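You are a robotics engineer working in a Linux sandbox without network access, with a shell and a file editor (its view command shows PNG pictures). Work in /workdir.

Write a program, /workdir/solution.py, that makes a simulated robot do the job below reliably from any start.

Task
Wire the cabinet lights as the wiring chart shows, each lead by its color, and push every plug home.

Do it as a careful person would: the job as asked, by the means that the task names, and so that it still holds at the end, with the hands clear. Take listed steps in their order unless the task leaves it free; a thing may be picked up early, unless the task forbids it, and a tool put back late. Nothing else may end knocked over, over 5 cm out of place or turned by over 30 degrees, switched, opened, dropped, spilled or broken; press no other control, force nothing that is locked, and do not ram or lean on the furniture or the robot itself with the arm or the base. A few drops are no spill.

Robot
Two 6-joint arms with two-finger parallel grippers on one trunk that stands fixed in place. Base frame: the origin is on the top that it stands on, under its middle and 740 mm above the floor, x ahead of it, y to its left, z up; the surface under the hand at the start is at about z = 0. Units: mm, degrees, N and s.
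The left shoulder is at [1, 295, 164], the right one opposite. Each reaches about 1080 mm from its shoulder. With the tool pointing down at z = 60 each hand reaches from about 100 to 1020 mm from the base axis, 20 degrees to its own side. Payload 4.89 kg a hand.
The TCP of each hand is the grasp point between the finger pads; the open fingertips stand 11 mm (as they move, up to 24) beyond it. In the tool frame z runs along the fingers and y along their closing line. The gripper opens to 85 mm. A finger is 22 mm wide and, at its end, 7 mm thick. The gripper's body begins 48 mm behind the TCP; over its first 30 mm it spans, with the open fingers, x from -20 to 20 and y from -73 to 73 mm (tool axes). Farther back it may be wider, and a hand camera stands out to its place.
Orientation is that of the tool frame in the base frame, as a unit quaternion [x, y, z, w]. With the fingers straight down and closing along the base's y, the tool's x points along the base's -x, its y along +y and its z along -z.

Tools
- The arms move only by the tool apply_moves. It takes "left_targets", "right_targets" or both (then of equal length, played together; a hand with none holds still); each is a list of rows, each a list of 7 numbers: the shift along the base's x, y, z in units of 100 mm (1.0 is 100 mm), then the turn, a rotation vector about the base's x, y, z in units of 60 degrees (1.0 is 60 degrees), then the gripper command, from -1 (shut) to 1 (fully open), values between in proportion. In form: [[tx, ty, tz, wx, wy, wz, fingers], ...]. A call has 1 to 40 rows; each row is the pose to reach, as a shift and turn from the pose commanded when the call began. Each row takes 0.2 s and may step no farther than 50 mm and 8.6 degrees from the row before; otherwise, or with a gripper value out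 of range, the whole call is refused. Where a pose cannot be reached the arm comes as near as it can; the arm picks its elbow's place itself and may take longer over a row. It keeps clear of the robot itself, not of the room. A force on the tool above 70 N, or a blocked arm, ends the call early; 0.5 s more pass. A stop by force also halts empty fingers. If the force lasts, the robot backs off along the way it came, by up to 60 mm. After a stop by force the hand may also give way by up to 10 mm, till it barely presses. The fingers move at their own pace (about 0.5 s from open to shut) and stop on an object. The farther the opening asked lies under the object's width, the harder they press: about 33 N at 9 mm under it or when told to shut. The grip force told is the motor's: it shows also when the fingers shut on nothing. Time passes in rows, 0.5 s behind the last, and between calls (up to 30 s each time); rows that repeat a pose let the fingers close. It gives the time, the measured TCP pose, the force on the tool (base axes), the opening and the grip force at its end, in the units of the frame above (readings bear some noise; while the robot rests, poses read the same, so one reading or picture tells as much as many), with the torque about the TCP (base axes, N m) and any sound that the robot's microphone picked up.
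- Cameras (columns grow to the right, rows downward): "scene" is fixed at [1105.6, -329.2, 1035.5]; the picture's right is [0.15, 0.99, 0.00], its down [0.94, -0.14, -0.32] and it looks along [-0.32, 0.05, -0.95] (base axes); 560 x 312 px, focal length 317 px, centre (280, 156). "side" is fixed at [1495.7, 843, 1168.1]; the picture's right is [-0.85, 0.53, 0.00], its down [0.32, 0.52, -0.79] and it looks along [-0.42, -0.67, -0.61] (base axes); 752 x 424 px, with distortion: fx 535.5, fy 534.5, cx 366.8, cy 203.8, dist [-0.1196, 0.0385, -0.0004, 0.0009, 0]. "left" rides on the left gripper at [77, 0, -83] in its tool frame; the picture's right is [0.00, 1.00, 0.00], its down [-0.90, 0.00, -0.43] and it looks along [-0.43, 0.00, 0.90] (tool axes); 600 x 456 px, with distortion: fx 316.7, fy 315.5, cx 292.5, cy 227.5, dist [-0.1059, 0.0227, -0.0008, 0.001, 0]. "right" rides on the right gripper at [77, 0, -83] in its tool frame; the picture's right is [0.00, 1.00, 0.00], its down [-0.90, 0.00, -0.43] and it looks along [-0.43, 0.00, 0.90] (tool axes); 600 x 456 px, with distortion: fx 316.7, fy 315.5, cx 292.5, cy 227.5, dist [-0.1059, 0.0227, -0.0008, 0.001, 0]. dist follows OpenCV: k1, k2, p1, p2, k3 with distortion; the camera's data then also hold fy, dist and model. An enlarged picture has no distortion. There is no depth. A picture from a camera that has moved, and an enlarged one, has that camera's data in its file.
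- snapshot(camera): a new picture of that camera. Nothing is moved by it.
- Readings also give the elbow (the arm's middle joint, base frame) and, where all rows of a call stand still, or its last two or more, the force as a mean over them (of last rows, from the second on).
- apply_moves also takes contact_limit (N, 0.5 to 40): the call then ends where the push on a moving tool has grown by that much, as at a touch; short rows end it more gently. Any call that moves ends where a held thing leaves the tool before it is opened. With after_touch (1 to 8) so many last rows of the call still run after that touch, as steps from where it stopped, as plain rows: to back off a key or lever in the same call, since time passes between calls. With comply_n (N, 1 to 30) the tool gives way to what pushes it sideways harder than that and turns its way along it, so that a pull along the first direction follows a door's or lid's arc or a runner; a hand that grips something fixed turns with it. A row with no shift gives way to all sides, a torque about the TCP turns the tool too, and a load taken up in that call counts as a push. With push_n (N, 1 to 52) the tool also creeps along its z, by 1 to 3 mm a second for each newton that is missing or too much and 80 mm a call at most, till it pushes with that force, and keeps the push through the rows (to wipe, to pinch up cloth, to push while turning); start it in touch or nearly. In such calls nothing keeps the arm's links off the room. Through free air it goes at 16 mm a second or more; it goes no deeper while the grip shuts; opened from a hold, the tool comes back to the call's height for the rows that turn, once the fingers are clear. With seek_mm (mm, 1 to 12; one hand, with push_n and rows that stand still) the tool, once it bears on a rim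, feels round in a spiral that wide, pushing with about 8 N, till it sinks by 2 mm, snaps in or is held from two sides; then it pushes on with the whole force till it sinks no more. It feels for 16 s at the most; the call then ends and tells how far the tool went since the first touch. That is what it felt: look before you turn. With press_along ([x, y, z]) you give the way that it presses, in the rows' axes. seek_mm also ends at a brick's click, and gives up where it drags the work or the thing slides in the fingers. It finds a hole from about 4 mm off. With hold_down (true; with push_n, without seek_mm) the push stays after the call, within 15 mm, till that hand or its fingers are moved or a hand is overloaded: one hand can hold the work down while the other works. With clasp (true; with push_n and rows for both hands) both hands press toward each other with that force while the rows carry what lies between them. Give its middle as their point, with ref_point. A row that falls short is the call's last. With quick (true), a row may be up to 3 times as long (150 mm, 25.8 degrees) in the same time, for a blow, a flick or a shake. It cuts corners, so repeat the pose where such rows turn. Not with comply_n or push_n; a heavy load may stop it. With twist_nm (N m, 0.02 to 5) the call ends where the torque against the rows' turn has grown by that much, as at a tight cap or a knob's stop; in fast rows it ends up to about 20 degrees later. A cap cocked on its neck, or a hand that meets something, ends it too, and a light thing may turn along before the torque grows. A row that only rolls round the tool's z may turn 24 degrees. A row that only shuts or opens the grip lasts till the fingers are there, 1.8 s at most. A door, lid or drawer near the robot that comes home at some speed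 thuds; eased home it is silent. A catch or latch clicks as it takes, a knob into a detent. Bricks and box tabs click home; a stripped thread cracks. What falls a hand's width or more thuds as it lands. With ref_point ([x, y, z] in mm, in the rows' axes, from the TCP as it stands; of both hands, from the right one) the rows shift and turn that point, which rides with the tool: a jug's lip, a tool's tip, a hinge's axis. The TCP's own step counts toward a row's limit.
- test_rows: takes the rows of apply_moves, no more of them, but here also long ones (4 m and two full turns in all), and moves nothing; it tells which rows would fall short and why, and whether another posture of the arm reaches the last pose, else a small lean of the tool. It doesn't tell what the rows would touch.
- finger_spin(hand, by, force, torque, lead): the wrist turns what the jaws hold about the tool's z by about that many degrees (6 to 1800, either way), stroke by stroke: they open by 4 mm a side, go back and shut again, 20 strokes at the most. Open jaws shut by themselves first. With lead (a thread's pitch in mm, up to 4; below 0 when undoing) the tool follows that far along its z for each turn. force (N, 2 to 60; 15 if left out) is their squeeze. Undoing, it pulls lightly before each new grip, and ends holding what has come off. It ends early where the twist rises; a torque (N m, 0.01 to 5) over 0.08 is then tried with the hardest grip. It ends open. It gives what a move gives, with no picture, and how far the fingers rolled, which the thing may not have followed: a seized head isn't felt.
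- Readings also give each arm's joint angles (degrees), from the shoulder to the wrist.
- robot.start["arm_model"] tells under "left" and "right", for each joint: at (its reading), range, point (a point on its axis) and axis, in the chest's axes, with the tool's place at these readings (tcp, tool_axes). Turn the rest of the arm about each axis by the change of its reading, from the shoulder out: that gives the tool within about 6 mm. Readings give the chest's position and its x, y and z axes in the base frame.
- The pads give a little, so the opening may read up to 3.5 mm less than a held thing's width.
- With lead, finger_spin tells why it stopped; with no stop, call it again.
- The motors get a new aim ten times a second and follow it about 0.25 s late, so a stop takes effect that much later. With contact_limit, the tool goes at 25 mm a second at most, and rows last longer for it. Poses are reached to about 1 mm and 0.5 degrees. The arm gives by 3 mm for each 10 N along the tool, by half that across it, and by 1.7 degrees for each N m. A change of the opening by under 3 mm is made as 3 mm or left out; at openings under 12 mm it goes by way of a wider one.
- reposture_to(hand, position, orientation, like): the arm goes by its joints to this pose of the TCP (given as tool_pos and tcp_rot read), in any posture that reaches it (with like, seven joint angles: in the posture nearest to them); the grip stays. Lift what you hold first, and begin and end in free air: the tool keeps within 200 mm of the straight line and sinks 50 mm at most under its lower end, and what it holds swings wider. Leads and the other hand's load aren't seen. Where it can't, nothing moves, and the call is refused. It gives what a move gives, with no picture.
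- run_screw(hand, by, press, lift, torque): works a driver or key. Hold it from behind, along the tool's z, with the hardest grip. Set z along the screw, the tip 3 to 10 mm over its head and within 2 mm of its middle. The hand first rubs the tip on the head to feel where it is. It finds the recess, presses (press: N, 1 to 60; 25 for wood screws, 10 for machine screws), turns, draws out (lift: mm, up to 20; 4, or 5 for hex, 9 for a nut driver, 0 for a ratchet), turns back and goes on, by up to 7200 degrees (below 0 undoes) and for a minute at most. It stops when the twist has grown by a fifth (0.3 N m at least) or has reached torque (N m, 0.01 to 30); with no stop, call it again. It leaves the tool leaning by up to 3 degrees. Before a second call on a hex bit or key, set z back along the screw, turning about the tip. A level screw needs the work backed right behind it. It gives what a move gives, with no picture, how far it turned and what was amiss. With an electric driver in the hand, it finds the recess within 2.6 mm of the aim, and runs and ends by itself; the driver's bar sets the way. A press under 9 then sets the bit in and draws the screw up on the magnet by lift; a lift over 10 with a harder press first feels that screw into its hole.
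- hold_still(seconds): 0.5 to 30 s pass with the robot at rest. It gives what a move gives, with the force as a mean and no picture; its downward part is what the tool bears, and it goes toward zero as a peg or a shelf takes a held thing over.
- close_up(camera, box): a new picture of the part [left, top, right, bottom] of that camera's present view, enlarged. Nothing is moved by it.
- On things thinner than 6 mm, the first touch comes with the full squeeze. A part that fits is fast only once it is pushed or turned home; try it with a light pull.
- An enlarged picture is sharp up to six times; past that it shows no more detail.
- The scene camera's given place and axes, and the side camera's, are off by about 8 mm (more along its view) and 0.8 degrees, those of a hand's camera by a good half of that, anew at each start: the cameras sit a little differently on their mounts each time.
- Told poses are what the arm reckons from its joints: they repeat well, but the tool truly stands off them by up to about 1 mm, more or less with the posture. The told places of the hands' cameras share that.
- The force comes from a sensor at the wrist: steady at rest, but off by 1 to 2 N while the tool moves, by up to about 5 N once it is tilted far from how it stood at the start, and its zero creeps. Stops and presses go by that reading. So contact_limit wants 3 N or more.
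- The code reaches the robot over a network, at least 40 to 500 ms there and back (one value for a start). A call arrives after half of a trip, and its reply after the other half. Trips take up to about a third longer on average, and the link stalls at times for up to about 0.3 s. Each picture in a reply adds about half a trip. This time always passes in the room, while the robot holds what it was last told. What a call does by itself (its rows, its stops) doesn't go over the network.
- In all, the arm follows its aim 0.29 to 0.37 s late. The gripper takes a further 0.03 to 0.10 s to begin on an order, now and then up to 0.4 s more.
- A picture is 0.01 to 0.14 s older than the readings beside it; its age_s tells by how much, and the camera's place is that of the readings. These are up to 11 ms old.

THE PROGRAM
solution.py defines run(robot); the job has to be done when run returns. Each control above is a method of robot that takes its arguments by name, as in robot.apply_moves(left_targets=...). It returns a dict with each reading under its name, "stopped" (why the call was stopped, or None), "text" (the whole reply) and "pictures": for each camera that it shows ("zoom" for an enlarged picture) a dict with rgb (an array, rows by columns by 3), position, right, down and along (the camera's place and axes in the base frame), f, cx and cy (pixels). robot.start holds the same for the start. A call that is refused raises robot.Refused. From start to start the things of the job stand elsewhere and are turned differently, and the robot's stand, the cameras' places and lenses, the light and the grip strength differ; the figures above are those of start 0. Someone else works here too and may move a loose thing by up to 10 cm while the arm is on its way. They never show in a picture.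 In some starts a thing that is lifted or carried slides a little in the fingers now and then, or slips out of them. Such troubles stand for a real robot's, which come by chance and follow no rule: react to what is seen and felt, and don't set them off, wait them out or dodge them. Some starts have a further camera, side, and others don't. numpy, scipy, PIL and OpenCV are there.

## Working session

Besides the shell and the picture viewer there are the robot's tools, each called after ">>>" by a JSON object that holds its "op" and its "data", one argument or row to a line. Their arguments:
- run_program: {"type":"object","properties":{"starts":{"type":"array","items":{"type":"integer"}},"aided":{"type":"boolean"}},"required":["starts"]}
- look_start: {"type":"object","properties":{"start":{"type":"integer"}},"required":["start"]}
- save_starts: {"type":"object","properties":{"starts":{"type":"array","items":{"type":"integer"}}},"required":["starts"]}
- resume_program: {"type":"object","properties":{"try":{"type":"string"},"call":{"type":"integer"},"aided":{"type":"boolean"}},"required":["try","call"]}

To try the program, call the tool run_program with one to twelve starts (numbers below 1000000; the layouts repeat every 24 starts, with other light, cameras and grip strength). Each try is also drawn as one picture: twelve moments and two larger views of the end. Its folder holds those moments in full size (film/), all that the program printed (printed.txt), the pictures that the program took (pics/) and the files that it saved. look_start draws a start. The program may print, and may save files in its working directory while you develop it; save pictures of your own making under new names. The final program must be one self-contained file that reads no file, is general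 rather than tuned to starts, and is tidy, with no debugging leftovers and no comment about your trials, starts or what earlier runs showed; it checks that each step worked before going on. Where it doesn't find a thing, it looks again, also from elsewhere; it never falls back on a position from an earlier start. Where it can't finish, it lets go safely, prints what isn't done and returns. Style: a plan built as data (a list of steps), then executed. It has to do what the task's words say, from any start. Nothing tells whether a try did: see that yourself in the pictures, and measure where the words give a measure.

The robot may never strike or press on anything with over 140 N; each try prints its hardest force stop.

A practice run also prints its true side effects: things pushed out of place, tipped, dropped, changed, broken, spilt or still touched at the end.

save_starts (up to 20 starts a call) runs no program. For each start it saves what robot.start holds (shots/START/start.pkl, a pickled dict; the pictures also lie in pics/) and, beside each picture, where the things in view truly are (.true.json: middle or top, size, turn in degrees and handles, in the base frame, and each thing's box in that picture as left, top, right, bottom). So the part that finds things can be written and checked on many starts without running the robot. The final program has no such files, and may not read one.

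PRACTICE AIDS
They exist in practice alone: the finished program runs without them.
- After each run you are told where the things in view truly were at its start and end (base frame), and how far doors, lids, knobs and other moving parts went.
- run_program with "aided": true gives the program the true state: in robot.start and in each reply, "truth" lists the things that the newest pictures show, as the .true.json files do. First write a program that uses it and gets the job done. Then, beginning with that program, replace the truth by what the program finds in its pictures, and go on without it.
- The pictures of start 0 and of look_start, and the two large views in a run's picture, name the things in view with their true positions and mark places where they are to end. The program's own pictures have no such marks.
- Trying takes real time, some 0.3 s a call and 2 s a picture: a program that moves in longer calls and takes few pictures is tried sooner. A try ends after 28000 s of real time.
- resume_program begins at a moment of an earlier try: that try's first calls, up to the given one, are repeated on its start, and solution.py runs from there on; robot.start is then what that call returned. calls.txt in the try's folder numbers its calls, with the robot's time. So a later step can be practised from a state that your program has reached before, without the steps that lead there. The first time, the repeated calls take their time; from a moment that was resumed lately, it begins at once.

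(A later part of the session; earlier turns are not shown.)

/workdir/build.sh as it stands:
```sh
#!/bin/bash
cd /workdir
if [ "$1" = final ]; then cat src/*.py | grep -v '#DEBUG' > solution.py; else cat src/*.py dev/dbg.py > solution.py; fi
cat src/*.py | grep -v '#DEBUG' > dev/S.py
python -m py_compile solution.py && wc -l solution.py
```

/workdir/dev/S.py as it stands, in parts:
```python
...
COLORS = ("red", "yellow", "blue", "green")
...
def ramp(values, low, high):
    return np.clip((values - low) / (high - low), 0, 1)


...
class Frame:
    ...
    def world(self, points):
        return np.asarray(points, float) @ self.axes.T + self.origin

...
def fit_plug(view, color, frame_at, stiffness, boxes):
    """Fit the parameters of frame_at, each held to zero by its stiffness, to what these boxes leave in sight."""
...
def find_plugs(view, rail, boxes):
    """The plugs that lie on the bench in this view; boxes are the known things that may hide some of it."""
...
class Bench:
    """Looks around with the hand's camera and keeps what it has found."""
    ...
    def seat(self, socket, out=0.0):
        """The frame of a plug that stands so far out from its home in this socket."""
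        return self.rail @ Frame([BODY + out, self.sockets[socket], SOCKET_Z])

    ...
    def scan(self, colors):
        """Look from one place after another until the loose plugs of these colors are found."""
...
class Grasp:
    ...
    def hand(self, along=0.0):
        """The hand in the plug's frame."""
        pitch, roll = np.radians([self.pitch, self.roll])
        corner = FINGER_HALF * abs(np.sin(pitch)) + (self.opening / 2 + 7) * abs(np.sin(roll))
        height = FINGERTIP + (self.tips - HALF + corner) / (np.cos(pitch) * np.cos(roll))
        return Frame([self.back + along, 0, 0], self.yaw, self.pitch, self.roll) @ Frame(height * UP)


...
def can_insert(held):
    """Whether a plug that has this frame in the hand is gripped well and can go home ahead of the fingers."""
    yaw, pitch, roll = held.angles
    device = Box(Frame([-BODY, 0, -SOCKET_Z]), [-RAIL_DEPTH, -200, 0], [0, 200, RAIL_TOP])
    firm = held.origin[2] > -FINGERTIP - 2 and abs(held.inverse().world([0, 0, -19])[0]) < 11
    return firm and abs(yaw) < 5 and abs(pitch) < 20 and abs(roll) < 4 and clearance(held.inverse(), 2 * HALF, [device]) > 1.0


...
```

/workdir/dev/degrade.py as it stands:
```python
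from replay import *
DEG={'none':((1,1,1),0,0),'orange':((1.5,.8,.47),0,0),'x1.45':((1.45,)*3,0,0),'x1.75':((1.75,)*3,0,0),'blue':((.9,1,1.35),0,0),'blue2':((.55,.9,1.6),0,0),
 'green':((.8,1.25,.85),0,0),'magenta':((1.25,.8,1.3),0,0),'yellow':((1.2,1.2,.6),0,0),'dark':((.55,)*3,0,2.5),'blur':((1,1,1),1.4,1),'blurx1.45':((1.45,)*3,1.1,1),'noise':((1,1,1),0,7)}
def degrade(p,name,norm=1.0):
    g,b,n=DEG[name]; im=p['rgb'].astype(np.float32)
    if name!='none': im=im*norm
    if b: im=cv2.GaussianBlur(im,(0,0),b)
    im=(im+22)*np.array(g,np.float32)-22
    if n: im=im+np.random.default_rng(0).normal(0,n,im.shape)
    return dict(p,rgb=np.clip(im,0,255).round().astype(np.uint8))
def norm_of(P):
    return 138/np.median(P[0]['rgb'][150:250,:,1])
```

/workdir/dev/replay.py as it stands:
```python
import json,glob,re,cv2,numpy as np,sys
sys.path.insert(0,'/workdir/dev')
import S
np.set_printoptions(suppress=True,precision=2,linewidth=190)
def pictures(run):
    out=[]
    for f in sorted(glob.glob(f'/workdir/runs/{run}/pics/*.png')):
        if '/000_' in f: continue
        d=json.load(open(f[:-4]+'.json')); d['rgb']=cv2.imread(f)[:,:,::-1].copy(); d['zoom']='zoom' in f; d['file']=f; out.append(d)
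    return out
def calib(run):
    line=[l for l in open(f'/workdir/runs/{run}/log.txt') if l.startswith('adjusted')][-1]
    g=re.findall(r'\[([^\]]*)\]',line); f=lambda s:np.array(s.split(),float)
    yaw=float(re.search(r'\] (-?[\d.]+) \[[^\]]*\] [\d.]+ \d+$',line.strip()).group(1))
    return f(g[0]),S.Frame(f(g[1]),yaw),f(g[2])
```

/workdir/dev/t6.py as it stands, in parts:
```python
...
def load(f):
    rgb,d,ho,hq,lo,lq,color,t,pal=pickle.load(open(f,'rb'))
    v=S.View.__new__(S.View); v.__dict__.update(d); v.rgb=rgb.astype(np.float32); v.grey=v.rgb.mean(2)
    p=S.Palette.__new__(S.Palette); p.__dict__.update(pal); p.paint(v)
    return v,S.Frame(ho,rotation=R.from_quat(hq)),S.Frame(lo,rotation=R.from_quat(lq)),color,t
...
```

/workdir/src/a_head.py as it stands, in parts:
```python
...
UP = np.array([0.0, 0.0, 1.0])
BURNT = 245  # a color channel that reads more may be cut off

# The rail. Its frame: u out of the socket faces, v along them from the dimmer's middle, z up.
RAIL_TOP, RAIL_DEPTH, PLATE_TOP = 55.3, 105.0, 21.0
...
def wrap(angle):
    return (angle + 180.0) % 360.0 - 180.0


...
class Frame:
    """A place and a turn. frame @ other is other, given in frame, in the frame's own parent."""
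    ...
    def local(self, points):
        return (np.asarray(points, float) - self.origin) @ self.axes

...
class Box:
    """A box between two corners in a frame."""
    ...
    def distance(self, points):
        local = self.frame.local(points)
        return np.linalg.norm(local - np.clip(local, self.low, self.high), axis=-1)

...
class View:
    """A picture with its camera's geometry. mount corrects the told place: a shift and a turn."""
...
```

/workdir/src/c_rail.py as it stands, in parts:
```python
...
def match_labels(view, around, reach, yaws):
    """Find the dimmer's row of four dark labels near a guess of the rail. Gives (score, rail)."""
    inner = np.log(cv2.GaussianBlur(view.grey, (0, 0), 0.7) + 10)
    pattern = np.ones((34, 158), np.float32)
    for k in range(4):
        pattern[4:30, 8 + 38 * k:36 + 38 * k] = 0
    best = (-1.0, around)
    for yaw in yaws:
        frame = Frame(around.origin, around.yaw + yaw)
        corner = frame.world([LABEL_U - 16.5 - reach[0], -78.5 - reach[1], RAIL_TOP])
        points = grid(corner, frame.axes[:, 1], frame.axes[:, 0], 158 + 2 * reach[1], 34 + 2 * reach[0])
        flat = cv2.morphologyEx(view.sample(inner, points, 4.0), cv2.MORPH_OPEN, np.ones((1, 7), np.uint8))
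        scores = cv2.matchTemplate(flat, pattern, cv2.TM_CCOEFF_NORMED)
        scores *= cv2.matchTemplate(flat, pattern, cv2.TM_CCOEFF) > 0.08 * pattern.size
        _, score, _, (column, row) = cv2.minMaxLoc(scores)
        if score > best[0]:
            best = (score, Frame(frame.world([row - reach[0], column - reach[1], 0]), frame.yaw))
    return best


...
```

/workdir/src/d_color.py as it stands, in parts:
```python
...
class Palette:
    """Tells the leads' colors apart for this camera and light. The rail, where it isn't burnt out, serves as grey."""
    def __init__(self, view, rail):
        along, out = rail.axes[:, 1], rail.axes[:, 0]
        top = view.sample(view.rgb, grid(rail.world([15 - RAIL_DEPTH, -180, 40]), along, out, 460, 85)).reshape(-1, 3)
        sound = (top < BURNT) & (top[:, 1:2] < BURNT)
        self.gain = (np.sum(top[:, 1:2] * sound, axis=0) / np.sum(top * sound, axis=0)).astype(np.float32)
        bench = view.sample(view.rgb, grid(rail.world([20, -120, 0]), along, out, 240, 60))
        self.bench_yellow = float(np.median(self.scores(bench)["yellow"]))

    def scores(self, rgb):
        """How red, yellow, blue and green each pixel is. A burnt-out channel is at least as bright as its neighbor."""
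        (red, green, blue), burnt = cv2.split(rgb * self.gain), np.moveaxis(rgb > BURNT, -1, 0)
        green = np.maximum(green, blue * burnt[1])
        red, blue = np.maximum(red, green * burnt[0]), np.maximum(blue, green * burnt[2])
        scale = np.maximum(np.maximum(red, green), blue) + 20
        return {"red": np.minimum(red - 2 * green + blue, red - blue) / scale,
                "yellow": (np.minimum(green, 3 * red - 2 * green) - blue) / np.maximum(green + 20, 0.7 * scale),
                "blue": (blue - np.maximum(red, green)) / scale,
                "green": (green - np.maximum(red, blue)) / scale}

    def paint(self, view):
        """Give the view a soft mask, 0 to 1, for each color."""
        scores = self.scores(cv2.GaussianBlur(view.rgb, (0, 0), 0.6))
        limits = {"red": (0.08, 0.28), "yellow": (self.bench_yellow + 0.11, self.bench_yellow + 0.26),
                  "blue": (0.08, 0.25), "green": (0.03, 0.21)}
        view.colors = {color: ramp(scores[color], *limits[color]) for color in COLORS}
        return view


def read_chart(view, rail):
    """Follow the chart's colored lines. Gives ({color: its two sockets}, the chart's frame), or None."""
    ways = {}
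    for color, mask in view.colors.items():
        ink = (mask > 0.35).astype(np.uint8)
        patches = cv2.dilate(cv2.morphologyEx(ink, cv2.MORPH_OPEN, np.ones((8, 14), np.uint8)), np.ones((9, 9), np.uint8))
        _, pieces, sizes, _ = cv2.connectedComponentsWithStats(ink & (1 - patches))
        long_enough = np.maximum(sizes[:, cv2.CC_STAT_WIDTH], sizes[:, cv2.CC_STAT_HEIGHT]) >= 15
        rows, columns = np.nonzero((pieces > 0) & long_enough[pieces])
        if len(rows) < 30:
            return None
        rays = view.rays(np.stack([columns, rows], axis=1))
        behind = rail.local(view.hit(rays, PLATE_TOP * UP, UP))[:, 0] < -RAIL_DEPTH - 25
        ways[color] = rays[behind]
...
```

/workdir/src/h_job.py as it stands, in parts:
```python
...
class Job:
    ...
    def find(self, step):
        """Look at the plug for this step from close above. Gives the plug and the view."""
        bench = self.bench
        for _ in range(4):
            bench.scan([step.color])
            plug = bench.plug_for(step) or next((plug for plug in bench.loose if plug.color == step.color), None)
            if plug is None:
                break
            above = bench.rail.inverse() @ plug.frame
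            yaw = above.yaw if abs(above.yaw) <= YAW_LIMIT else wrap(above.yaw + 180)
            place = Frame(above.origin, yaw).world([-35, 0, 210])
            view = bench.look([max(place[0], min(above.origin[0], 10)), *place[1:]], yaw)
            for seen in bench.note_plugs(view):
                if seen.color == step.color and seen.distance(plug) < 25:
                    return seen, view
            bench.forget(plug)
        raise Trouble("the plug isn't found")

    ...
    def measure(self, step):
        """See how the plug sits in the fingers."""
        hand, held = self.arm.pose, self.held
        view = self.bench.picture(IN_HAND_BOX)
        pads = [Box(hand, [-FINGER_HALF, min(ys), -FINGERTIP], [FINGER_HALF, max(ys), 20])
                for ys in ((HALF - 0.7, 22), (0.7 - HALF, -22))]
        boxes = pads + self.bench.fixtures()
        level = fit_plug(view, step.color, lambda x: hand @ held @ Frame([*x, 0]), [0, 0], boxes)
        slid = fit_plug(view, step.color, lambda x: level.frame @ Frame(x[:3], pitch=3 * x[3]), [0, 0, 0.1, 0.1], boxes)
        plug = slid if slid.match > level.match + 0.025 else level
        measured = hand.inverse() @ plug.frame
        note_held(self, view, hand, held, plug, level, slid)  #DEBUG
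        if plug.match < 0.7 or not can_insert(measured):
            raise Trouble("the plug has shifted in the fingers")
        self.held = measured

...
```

View /workdir/dev/t.png

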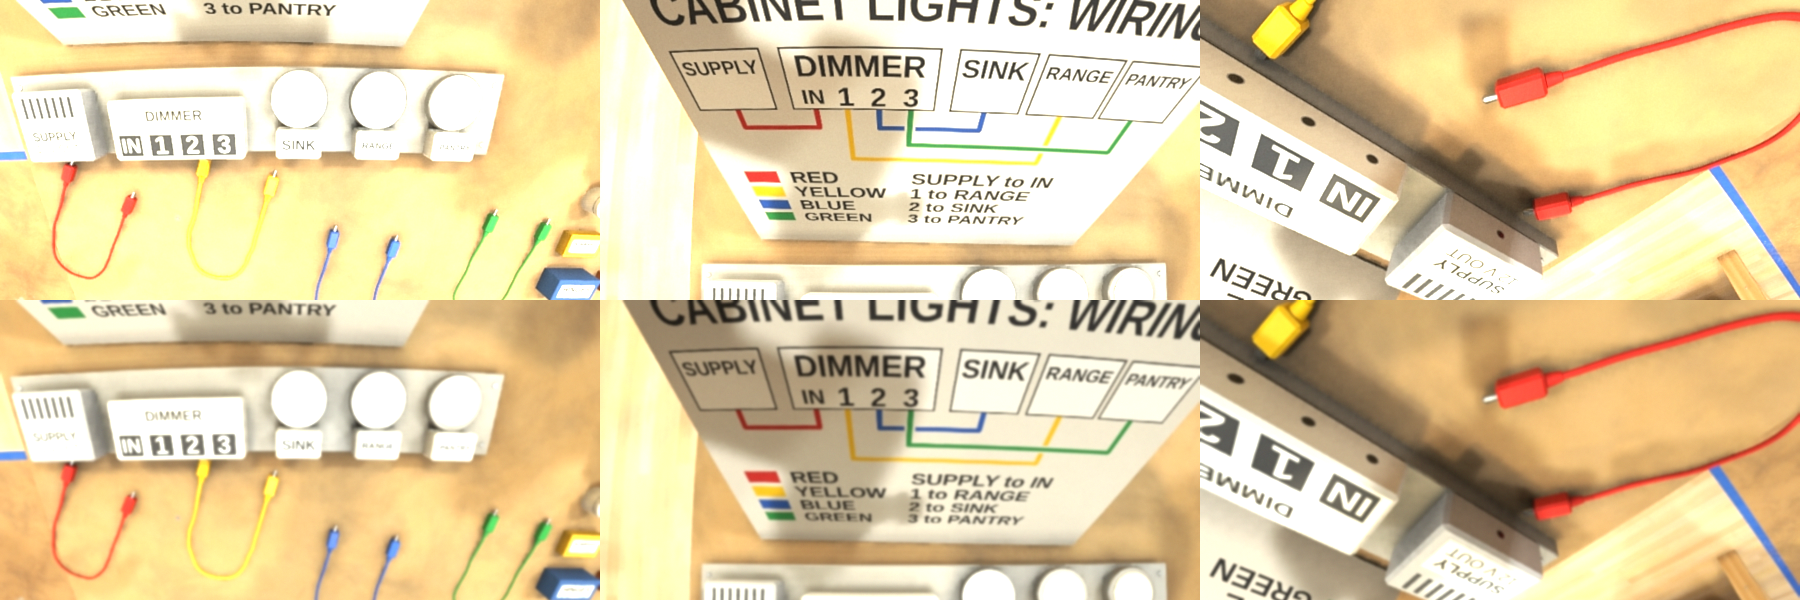

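```bash
cd /workdir; python - <<'E'
import re
p='src/c_rail.py'; s=open(p).read(); s=s.replace("> 0.08 * pattern.size","> 0.045 * pattern.size"); open(p,'w').write(s)
p='src/d_color.py'; s=open(p).read()
s=s.replace("""        self.gain = (np.sum(top[:, 1:2] * sound, axis=0) / np.sum(top * sound, axis=0)).astype(np.float32)
""","""        light = top + BLACK
        self.gain = (np.sum(light[:, 1:2] * sound, axis=0) / np.sum(light * sound, axis=0)).astype(np.float32)
""")
s=s.replace("""        (red, green, blue), burnt = cv2.split(rgb * self.gain), np.moveaxis(rgb > BURNT, -1, 0)
""","""        red, green, blue = cv2.split(np.maximum((rgb + BLACK) * self.gain - BLACK, 0))
        burnt = np.moveaxis(rgb > BURNT, -1, 0)
""")
open(p,'w').write(s)
p='src/a_head.py'; s=open(p).read()
s=s.replace("BURNT = 245  # a color channel that reads more may be cut off\n","BURNT = 245  # a color channel that reads more may be cut off\nBLACK = 18  # a color cast scales each channel about a point so far under zero\n"); open(p,'w').write(s)
E
./build.sh; cd dev; cat > t13.py <<'E'
from degrade import *
import pickle
run=sys.argv[1]; P=pictures(run); m,rail,socks=calib(run); n=norm_of(P); print(run)
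ref=None
for name in (DEG if sys.argv[2]=='all' else sys.argv[2].split(',')):
    b=S.Bench(None,None); b.rail,b.sockets,b.mount=rail,socks,m
    V=[S.View(degrade(p,name,n),m) for p in P]; pal=S.Palette(V[0],rail)
    r=S.read_chart(pal.paint(V[1]),rail); ok=r is not None and r[0]=={'red':[0,1],'yellow':[2,6],'blue':[3,5],'green':[4,7]}
    fx=[S.Box(rail,[-S.RAIL_DEPTH,socks[0]-S.PLATE_END,0],[-2,socks[-1]+S.PLATE_END,S.PLATE_TOP]),S.Box(rail,[-S.RAIL_DEPTH,socks[0]-S.DEVICE_END,0],[0,socks[-1]+S.DEVICE_END,S.RAIL_TOP])]
    near=[k for k in range(6,len(P)-2) if not P[k]['zoom']][:5]
    found=[S.find_plugs(pal.paint(V[k]),rail,fx) for k in near]
    if ref is None: ref=found
    miss=0; errs=[]; low=1; extra=[]
    for f,g in zip(found,ref):
        for q in g:
            if q.match<0.8: continue
            c=[p for p in f if p.color==q.color and p.distance(q)<10]
            if not c: miss+=1; extra.append('-'+q.color[0])
            else: errs.append([*np.abs(q.frame.local(c[0].frame.origin)[:2]),abs(S.wrap(c[0].frame.yaw-q.frame.yaw))]); low=min(low,c[0].match)
        extra+=['%s%.2f'%(p.color[0],p.match) for p in f if p.match>0.7 and not any(q.match>0.72 and q.color==p.color and p.distance(q)<10 for q in g)]
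    gaps=[]
    cols=['red','red','yellow','blue','green','blue','yellow','green']
    for s in range(8):
        home=b.seat(s); p=S.fit_plug(pal.paint(V[-2 if s<5 else -1]),cols[s],lambda x:home@S.Frame([x[0],x[1],0]),[0,0.1],fx); gaps.append((home.local(p.frame.origin)[0],p.match))
    gaps=np.array(gaps)
    held=[]
    for k,f in zip([k for k in range(len(P)) if P[k]['zoom']],sorted(glob.glob(f'../runs/{run}/held_*.pkl'))):
        _,_,ho,hq,po,pq,color,_,_=pickle.load(open(f,'rb')); hand=S.Frame(ho,rotation=S.Rotation.from_quat(hq)); h=S.Frame(po,rotation=S.Rotation.from_quat(pq))
        pads=[S.Box(hand,[-11,min(ys),-24],[11,max(ys),20]) for ys in ((6.3,22),(-6.3,-22))]
        v=pal.paint(V[k]); level=S.fit_plug(v,color,lambda x:hand@h@S.Frame([*x,0]),[0,0],pads+fx)
        slid=S.fit_plug(v,color,lambda x:level.frame@S.Frame(x[:3],pitch=3*x[3]),[0,0,.1,.1],pads+fx); p=slid if slid.match>level.match+0.025 else level
        held.append([*(hand@h).local(p.frame.origin),p.match])
    held=np.array(held)
    if name=='none': held0=held
    print('  %-10s'%name,'chart',ok,'n',len(errs),'err',np.max(errs,axis=0).round(1),'low %.2f'%low,extra,'gap %.1f..%.1f m%.2f'%(gaps[:,0].min(),gaps[:,0].max(),gaps[:,1].min()),'held',np.abs(held-held0)[:,:3].max(0).round(1),'m%.2f'%held[:,3].min(),flush=True)
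E
(python t13.py 014_start36 all > o1.txt 2>&1 &  python t13.py 014_start41 all > o2.txt 2>&1; wait); cat o1.txt o2.txt | cut -c1-200; python t13.py 020_start51 none;  python t13.py 020_start60 none
```

```text
1235 solution.py
014_start36
  none       chart True n 21 err [0. 0. 0.] low 0.82 [] gap -1.1..-0.2 m0.90 held [0. 0. 0.] m0.94
  orange     chart False n 21 err [3.  0.4 1.1] low 0.80 [] gap -1.1..1.2 m0.89 held [ 8.   0.3 15.5] m0.79
  x1.45      chart True n 21 err [0.3 0.2 0.2] low 0.83 [] gap -1.1..-0.2 m0.90 held [0. 0. 0.] m0.93
  x1.75      chart True n 21 err [0.4 0.5 0.6] low 0.78 [] gap -1.1..-0.2 m0.90 held [0.1 0.  0. ] m0.94
  blue       chart True n 21 err [0.1 0.  0.3] low 0.81 [] gap -1.1..-0.2 m0.89 held [0. 0. 0.] m0.92
  blue2      chart True n 21 err [0.2 0.1 0.4] low 0.80 [] gap -1.1..-0.2 m0.89 held [0.1 0.  0. ] m0.92
  green      chart True n 21 err [0.1 0.1 0.5] low 0.83 [] gap -1.1..-0.2 m0.91 held [0.1 0.  0. ] m0.94
  magenta    chart True n 21 err [0.3 0.1 0.5] low 0.81 [] gap -1.1..-0.2 m0.89 held [0. 0. 0.] m0.92
  yellow     chart True n 21 err [1.5 0.2 0.9] low 0.84 [] gap -1.1..0.7 m0.91 held [0.1 0.  0. ] m0.78
  dark       chart True n 21 err [1.9 0.2 0.6] low 0.82 [] gap -1.1..0.8 m0.88 held [ 7.1  0.3 13.1] m0.80
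  blur       chart True n 21 err [0.4 0.2 1.2] low 0.77 [] gap -1.1..-0.1 m0.87 held [0. 0. 0.] m0.93
  blurx1.45  chart True n 21 err [0.3 0.3 0.9] low 0.79 [] gap -1.1..-0.1 m0.88 held [0. 0. 0.] m0.93
  noise      chart True n 21 err [0.3 0.1 0.5] low 0.81 [] gap -1.1..-0.2 m0.87 held [0.1 0.  0. ] m0.90
014_start41
  none       chart True n 19 err [0. 0. 0.] low 0.85 [] gap -0.9..0.2 m0.90 held [0. 0. 0.] m0.94
  orange     chart True n 19 err [0.2 0.9 0.8] low 0.85 ['r0.82'] gap -0.9..1.2 m0.91 held [0.2 0.  0. ] m0.74
  x1.45      chart True n 18 err [0.2 0.8 1.1] low 0.69 ['-y'] gap -0.9..0.1 m0.89 held [0.1 0.  0. ] m0.95
  x1.75      chart True n 16 err [0.3 1.4 0.9] low 0.70 ['-y', '-y', '-y', 'r0.85'] gap -0.9..0.1 m0.83 held [0.2 0.  0. ] m0.95
  blue       chart True n 19 err [0.1 0.3 0.9] low 0.84 [] gap -0.9..0.2 m0.89 held [0. 0. 0.] m0.94
  blue2      chart True n 19 err [0.1 0.3 0.9] low 0.83 [] gap -0.9..0.2 m0.89 held [0.1 0.  0. ] m0.94
  green      chart True n 19 err [0.1 0.  0.3] low 0.78 [] gap -0.9..0.1 m0.89 held [0.2 0.  0. ] m0.94
  magenta    chart True n 19 err [0.1 0.3 0.9] low 0.84 [] gap -0.9..0.2 m0.89 held [0. 0. 0.] m0.94
  yellow     chart True n 19 err [0.1 0.3 0.9] low 0.82 [] gap -0.9..0.7 m0.90 held [0.2 0.  0. ] m0.92
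  dark       chart True n 19 err [0.2 0.3 0.8] low 0.84 [] gap -0.9..1.0 m0.89 held [0.1 0.  0. ] m0.86
  blur       chart True n 19 err [0.4 0.3 1.2] low 0.81 [] gap -0.9..0.2 m0.87 held [0.1 0.  0. ] m0.94
  blurx1.45  chart True n 18 err [0.6 0.9 1.2] low 0.69 ['-y'] gap -0.9..0.2 m0.88 held [0.1 0.  0. ] m0.95
  noise      chart True n 19 err [0.3 0.2 0.4] low 0.82 [] gap -0.9..0.4 m0.88 held [0.2 0.  0. ] m0.93
020_start51
  none       chart False n 23 err [0. 0. 0.] low 0.82 [] gap -0.9..0.4 m0.89 held [0. 0. 0.] m0.84
020_start60
  none       chart True n 22 err [0. 0. 0.] low 0.81 [] gap -1.2..-0.4 m0.88 held [0. 0. 0.] m0.96
```

```bash
cd /workdir/dev; cat > t14.py <<'E'
from degrade import *
ims=[]
for run,name,black,k in [a.split(':') for a in sys.argv[1:]]:
    P=pictures(run); m,rail,_=calib(run); n=norm_of(P); S.BLACK=int(black)
    V=[S.View(degrade(p,name,n),m) for p in (P[0],P[int(k)])]; pal=S.Palette(V[0],rail); v=pal.paint(V[1]); c=v.colors
    print(name,pal.__dict__,S.read_chart(v,rail) is not None)
    mask=np.clip(c['red'][...,None]*[255,0,0]+c['yellow'][...,None]*[255,255,0]+c['blue'][...,None]*[60,60,255]+c['green'][...,None]*[0,255,0],0,255)
    f=lambda im: cv2.resize(im.astype(np.float32),(int(im.shape[1]*340/im.shape[0]),340))
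    ims.append(np.vstack([f(np.clip((v.rgb+S.BLACK)*pal.gain-S.BLACK,0,255)),f(mask)]))
cv2.imwrite('t.png',np.hstack(ims).astype(np.uint8)[:,:,::-1])
E
python - <<'E'
from replay import *
for r in ('020_start51','014_start36'):
    print([k for k,p in enumerate(pictures(r)) if p['zoom']])
P=pictures('020_start51'); im=P[1]['rgb'].reshape(-1,3).astype(float); sub=P[1]['rgb'][10:200,150:450].reshape(-1,3).astype(float)
for lo in (5,10,20,30,45,60,80,100,120):
    s=sub[(sub[:,1]>=lo)&(sub[:,1]<lo*1.2+2)]
    if len(s): print(lo,len(s),np.median(s,axis=0))
E
python t14.py 020_start51:none:0:1 020_start51:none:18:1 020_start51:none:10:1
```

```text
[10, 12, 14, 16, 18, 20, 22, 25]
[9, 11, 13, 15, 17, 19, 21, 25]
5 334 [41.  6.  0.]
10 484 [55.5 12.   0. ]
20 877 [74. 22.  0.]
30 980 [93. 33.  8.]
45 1282 [110.  51.  21.]
60 962 [134.  66.  35.]
80 5036 [183.  93.  53.]
100 10931 [195. 105.  63.]
120 6553 [247. 135.  87.]
none {'gain': array([0.56, 1.  , 1.53], dtype=float32), 'bench_yellow': 0.2673921585083008} True
none {'gain': array([0.6 , 1.  , 1.44], dtype=float32), 'bench_yellow': 0.23829051852226257} False
none {'gain': array([0.58, 1.  , 1.48], dtype=float32), 'bench_yellow': 0.2499036192893982} False
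```

View /workdir/dev/t.png

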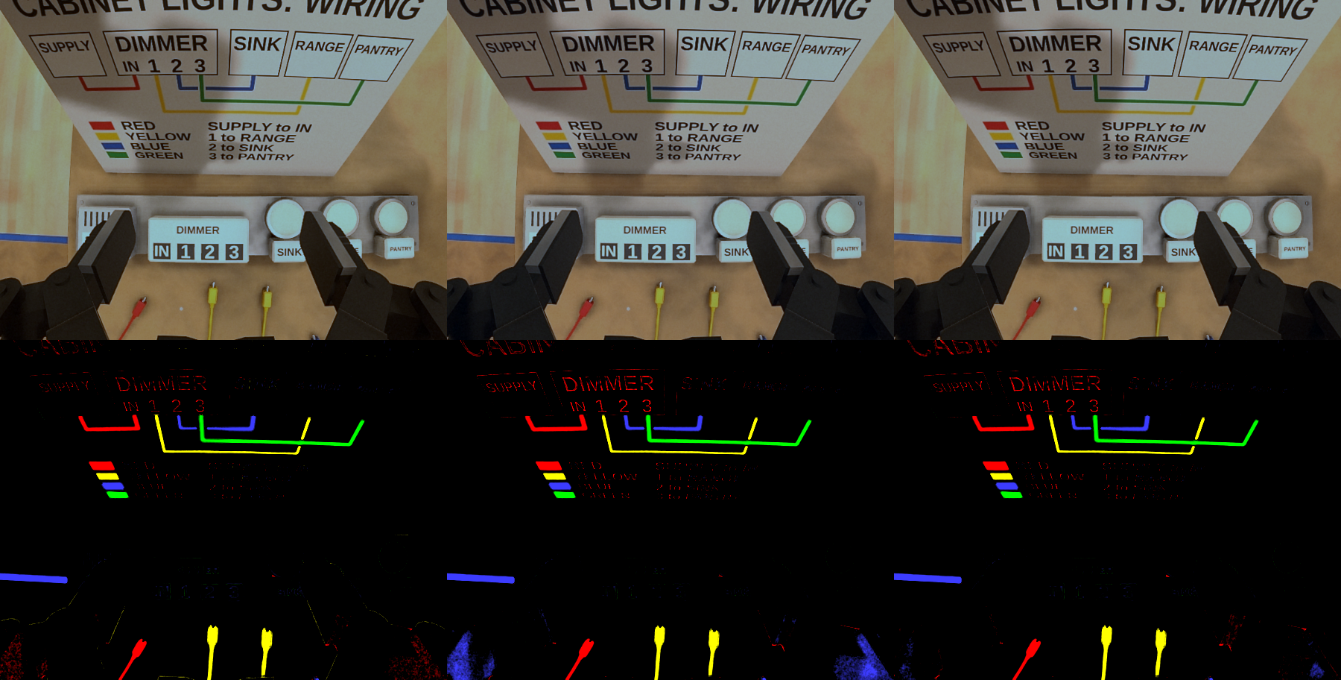

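```bash
cd /workdir/dev; grep -E '=====' ../runs/014_start36/log.txt | head -9;  python t14.py 014_start36:none:18:9 014_start36:dark:18:9 014_start36:orange:18:9 014_start36:orange:18:11 020_start51:none:18:12 014_start36:dark:18:-2 >/dev/null
```

```text
===== wire yellow lead into RANGE
===== wire yellow lead into 1
===== wire red lead into IN
===== wire red lead into SUPPLY
===== wire blue lead into 2
===== wire blue lead into SINK
===== wire green lead into 3
===== wire green lead into PANTRY
```

View /workdir/dev/t.png

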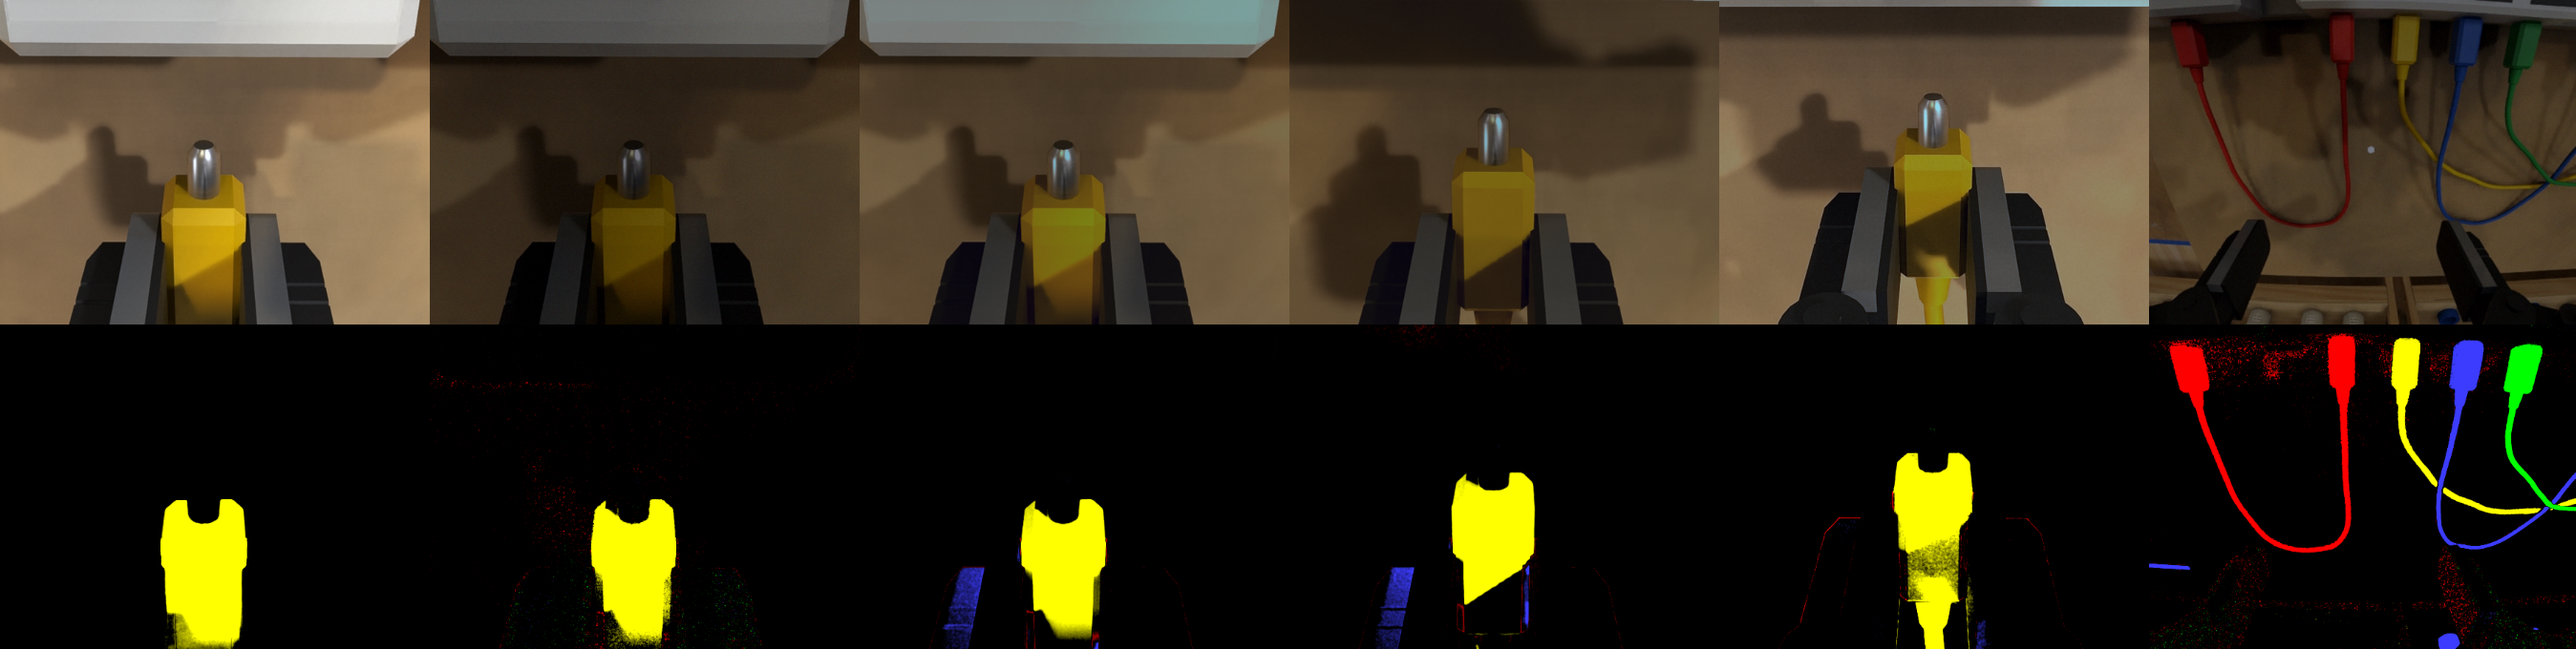

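```bash
cd /workdir; python - <<'E'
p='src/d_color.py'; s=open(p).read()
s=s.replace("""        light = top + BLACK
        self.gain = (np.sum(light[:, 1:2] * sound, axis=0) / np.sum(light * sound, axis=0)).astype(np.float32)
""","""        self.gain = (np.sum(top[:, 1:2] * sound, axis=0) / np.sum(top * sound, axis=0)).astype(np.float32)
""")
s=s.replace("""np.maximum((rgb + BLACK) * self.gain - BLACK, 0)""","rgb * self.gain")
s=s.replace("""    ways = {}
    for color, mask in view.colors.items():
        ink = (mask > 0.35).astype(np.uint8)
""","""    paper = cv2.dilate(cv2.GaussianBlur(view.rgb, (0, 0), 1), np.ones((15, 15), np.uint8))
    black = np.all(view.rgb < 0.42 * paper, axis=2)
    ways = {}
    for color, mask in view.colors.items():
        ink = ((mask > 0.35) & ~black).astype(np.uint8)
""")
open(p,'w').write(s)
p='src/a_head.py'; s=open(p).read()
s=s.replace("BLACK = 18  # a color cast scales each channel about a point so far under zero\n",""); open(p,'w').write(s)
E
./build.sh; cd dev; cat > t15.py <<'E'
from degrade import *
for run in sorted(glob.glob('../runs/02*')+glob.glob('../runs/014*')):
    run=run.split('/')[-1]; P=pictures(run)[:2]; m,rail,_=calib(run); n=norm_of(P); bad=[]
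    for name in (DEG if run[:3]=='014' or run[-2:] in ('69','20','38') else ['none']):
        V=[S.View(degrade(p,name,n),m) for p in P]; pal=S.Palette(V[0],rail); r=S.read_chart(pal.paint(V[1]),rail)
        if name=='none': r0=r
        if r is None: bad.append(name)
        elif r[0]!={'red':[0,1],'yellow':[2,6],'blue':[3,5],'green':[4,7]}: bad.append(name+' WRONG')
        elif np.linalg.norm(r[1].origin-r0[1].origin)>5: bad.append(name+' off %.0f'%np.linalg.norm(r[1].origin-r0[1].origin))
    print(run,bad)
E
python t15.py
```

```text
1235 solution.py
014_start36 []
014_start37 []
014_start38 []
014_start40 ['yellow']
014_start41 []
014_start42 []
014_start43 []
014_start44 ['green']
014_start45 []
020_start138 []
020_start19 []
020_start20 []
020_start51 []
020_start60 []
020_start69 []
020_start72 []
020_start89 []
```

```bash
cd /workdir/dev; sed -i 's/; S.BLACK=int(black)//; s/np.clip((v.rgb+S.BLACK)\*pal.gain-S.BLACK,0,255)/v.rgb/' t14.py; python t14.py 014_start41:none:0:7 014_start41:x1.45:0:7 014_start41:x1.75:0:7 014_start41:x1.75:0:8 
```

```text
none {'gain': array([0.95, 1.  , 1.12], dtype=float32), 'bench_yellow': 0.2558426558971405} False
x1.45 {'gain': array([0.93, 1.  , 1.14], dtype=float32), 'bench_yellow': 0.23589278757572174} False
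x1.75 {'gain': array([0.92, 1.  , 1.15], dtype=float32), 'bench_yellow': 0.2184601128101349} False
x1.75 {'gain': array([0.92, 1.  , 1.15], dtype=float32), 'bench_yellow': 0.2184601128101349} False
```

View /workdir/dev/t.png

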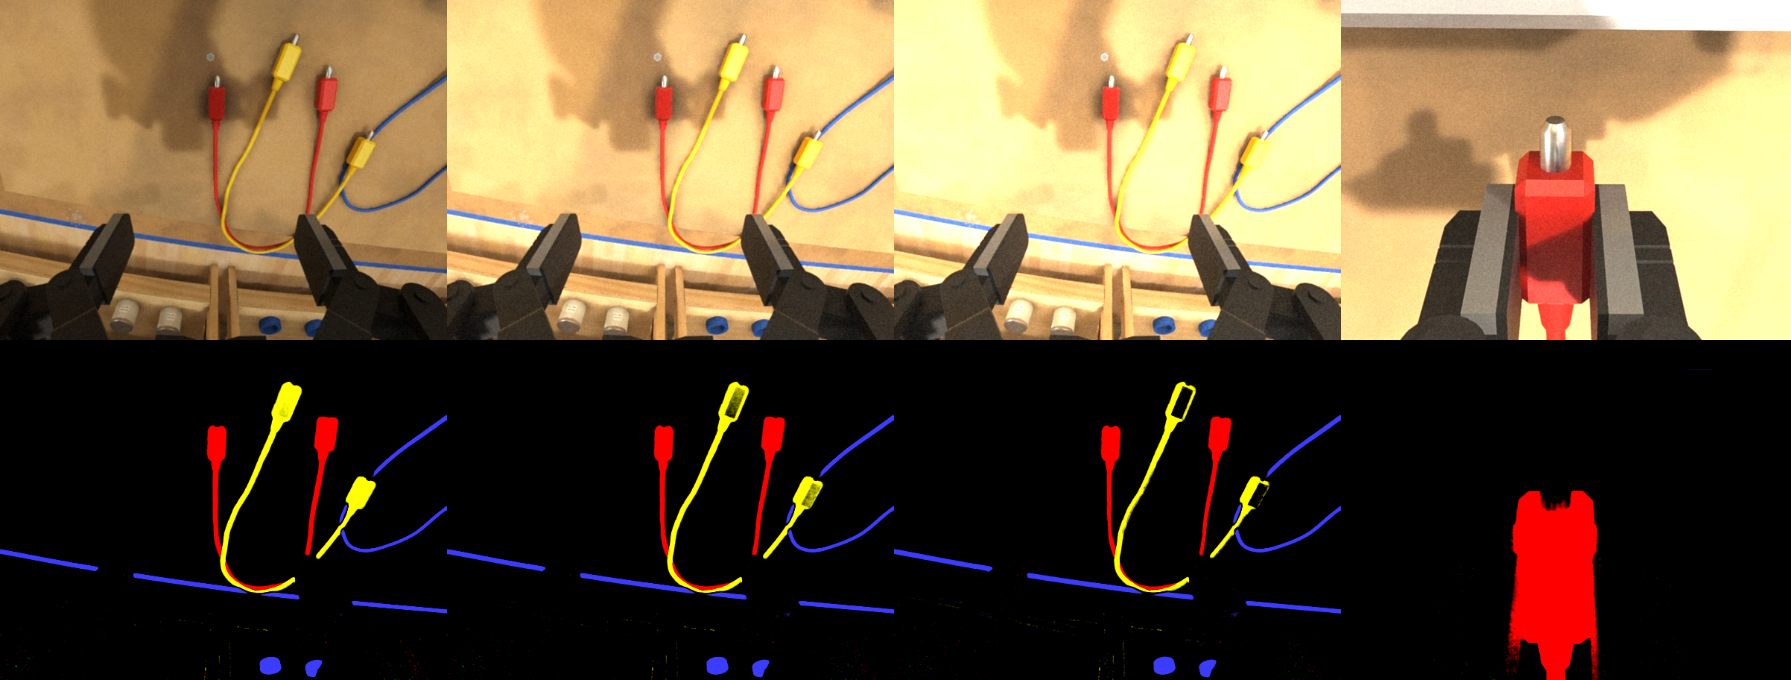

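```bash
cd /workdir; python - <<'E'
p='src/d_color.py'; s=open(p).read()
s=s.replace("""        view.colors = {color: ramp(scores[color], *limits[color]) for color in COLORS}
        return view
""","""        view.colors = {color: ramp(scores[color], *limits[color]) for color in COLORS}
        glare = view.rgb[..., 1] > BURNT  # it washes out the top of a yellow plug
        filled = cv2.morphologyEx(view.colors["yellow"], cv2.MORPH_CLOSE, cv2.getStructuringElement(cv2.MORPH_ELLIPSE, (17, 17)))
        view.colors["yellow"][glare] = filled[glare]
        return view
""")
open(p,'w').write(s)
p='src/h_job.py'; s=open(p).read()
s=s.replace("""        for _ in range(4):
            bench.scan([step.color])
""","""        for eye in ([-35, 0, 210], [-35, 0, 190], [0, 75, 210], [0, -75, 210], [40, 0, 240]):
            bench.scan([step.color])
""").replace("world([-35, 0, 210])","world(eye)")
open(p,'w').write(s)
E
./build.sh; cd dev; (python t13.py 014_start36 none,orange,x1.45,x1.75,dark,yellow > o1.txt 2>&1 &  python t13.py 014_start41 none,orange,x1.45,x1.75,blurx1.45 > o2.txt 2>&1; wait); cat o1.txt o2.txt | cut -c1-200; python t15.py | grep -v '\[\]'
```

```text
1238 solution.py
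014_start36
  none       chart True n 21 err [0. 0. 0.] low 0.83 [] gap -1.1..-0.2 m0.90 held [0. 0. 0.] m0.96
  orange     chart True n 21 err [0.9 1.1 2.1] low 0.73 [] gap -1.4..0.2 m0.85 held [ 9.7  0.1 21.6] m0.78
  x1.45      chart True n 21 err [0.2 0.2 0.2] low 0.83 [] gap -1.1..-0.2 m0.90 held [0. 0. 0.] m0.94
  x1.75      chart True n 21 err [0.4 0.5 0.5] low 0.82 [] gap -1.1..-0.2 m0.90 held [0.1 0.  0. ] m0.95
  dark       chart True n 21 err [1.8 0.2 0.6] low 0.83 [] gap -1.1..0.7 m0.90 held [ 0.7  0.3 11.1] m0.79
  yellow     chart True n 21 err [0.9 2.  6.6] low 0.71 [] gap -1.3..0.0 m0.78 held [ 7.7  0.3 18.9] m0.79
014_start41
  none       chart True n 19 err [0. 0. 0.] low 0.85 [] gap -0.9..0.1 m0.89 held [0. 0. 0.] m0.95
  orange     chart True n 19 err [0.4 0.8 1.5] low 0.66 ['r0.88'] gap -1.0..0.7 m0.81 held [1.6 0.1 2. ] m0.67
  x1.45      chart True n 19 err [0.3 0.8 0.5] low 0.85 ['y0.88'] gap -0.9..0.1 m0.89 held [0.1 0.  0. ] m0.95
  x1.75      chart True n 19 err [1.1 1.4 1.9] low 0.72 ['r0.85'] gap -0.9..0.1 m0.88 held [0.1 0.  0. ] m0.95
  blurx1.45  chart True n 19 err [0.6 0.9 1.1] low 0.83 ['y0.83'] gap -0.9..0.2 m0.88 held [0.1 0.  0. ] m0.95
014_start40 ['yellow']
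014_start44 ['green']
020_start69 ['yellow']
```

```bash
cd /workdir/dev; python t14.py 014_start36:orange:0:9 014_start36:orange:0:11 014_start36:dark:0:11 020_start51:none:0:12 014_start36:yellow:0:10 >/dev/null
```

```text
(no output)
```

View /workdir/dev/t.png

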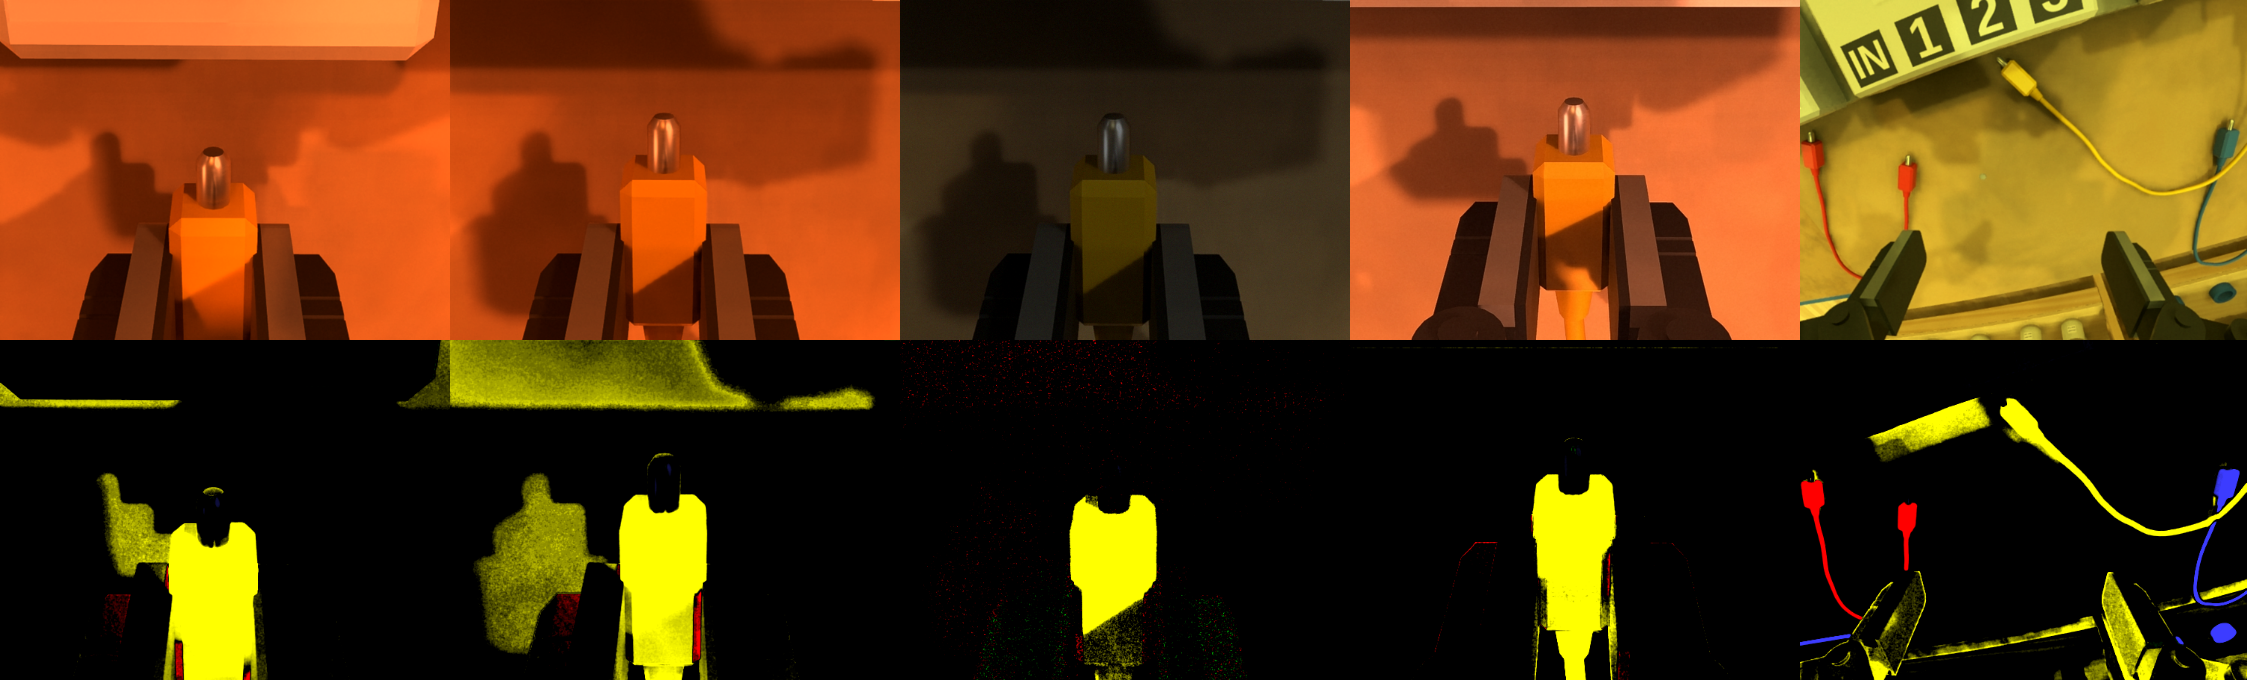

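```bash
cd /workdir; python - <<'E'
p='src/h_job.py'; s=open(p).read()
s=s.replace("plug = slid if slid.match > level.match + 0.025 else level","plug = slid if slid.match > max(level.match + 0.025, 0.88) else level")
s=s.replace("if plug.match < 0.7 or not can_insert(measured):","if plug.match < 0.62 or not can_insert(measured):")
open(p,'w').write(s)
E
./build.sh; cat > dev/sumr.py <<'E'
import sys,glob,re
for d in sorted(glob.glob(f'/workdir/runs/{sys.argv[1]}_*')):
    L=open(d+'/log.txt').read().splitlines()
    j=min(float(m.group(1)) for l in L if "'contact_limit': 5" in l for m in [re.search(r'j4 ([\d.]+)',l)])
    g=[float(l.split()[2]) for l in L if l.startswith('inspect')]
    odd=[re.sub(r'[a-z]+=','',l.split(' plug')[0][5:]) for l in L if l.startswith('Grasp') and not re.search(r'back=[36], yaw=0.0, pitch=0, roll=0, opening=24, entry=0',l)]
    h=[m.groups() for l in L for m in [re.search(r'shift (\[.*?\]) pitch (\S+) match (\S+)/',l)] if m]
    big=[(a,b) for a,b,c in h if max(abs(float(x)) for x in a.strip('[]').split())>2.5]
    print(d.split('/')[-1],'j4 %.0f gap %.1f held %.2f'%(j,max(g),min(float(c) for a,b,c in h)),big or '',odd or '',[l[:60] for l in L if l.startswith(('TROUBLE','seek','===== lay','===== push'))] or '', [l[l.find('F ['):][:22] for l in L if 'STOP' in l] or '')
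E
python dev/sumr.py 020; python dev/sumr.py 014
```

```text
1238 solution.py
020_start138 j4 45 gap -0.1 held 0.95  ['(3, 0.0, 0, 0, 24, -20, 4.5)']  
020_start19 j4 38 gap 0.1 held 0.88  ['(3, 0.0, 0, 0, 24, 20, 4.5)']  
020_start20 j4 67 gap -0.0 held 0.95  ['(3, 0.0, 0, 0, 24, -20, 4.5)']  
020_start51 j4 73 gap 0.1 held 0.88   ['seek 8.67033363005337'] ['F [ 1.  -1.3 -0.3] ope']
020_start60 j4 65 gap -0.4 held 0.96  ['(6, 0.0, 8, 0, 24, 0, 2.0)']  
020_start69 j4 44 gap -0.1 held 0.94  ['(3, 0.0, 8, 0, 24, 0, 2.0)']  
020_start72 j4 64 gap 0.0 held 0.93 [('[-2.58 -1.33 -0.  ]', '0.0')] ['(3, 0.0, 0, 0, 24, 20, 4.5)']  
020_start89 j4 48 gap 0.1 held 0.93    
014_start36 j4 65 gap -0.2 held 0.93  ['(6, 0.0, 8, 0, 24, 0, 2.0)']  
014_start37 j4 68 gap -0.4 held 0.78  ['(3, 0.0, 0, -10, 19, 0, 2.0)'] ['TROUBLE the plug has to be gripped anew, in a better place'] 
014_start38 j4 59 gap 0.1 held 0.92  ['(3, 0.0, 0, 0, 24, -20, 4.5)']  
014_start40 j4 57 gap -0.2 held 0.86    
014_start41 j4 50 gap 0.1 held 0.93    
014_start42 j4 44 gap -0.3 held 0.96  ['(3, 0.0, 0, 0, 24, -20, 4.5)']  
014_start43 j4 38 gap -0.4 held 0.86  ['(3, 0.0, 0, 0, 24, 20, 4.5)']  
014_start44 j4 66 gap -0.1 held 0.95  ['(3, 0.0, 0, 0, 24, -20, 4.5)']  
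014_start45 j4 44 gap -0.4 held 0.95 [('[-2.53 -1.1   0.  ]', '0.0')] ['(3, 0.0, 8, 0, 24, 0, 2.0)']  
```

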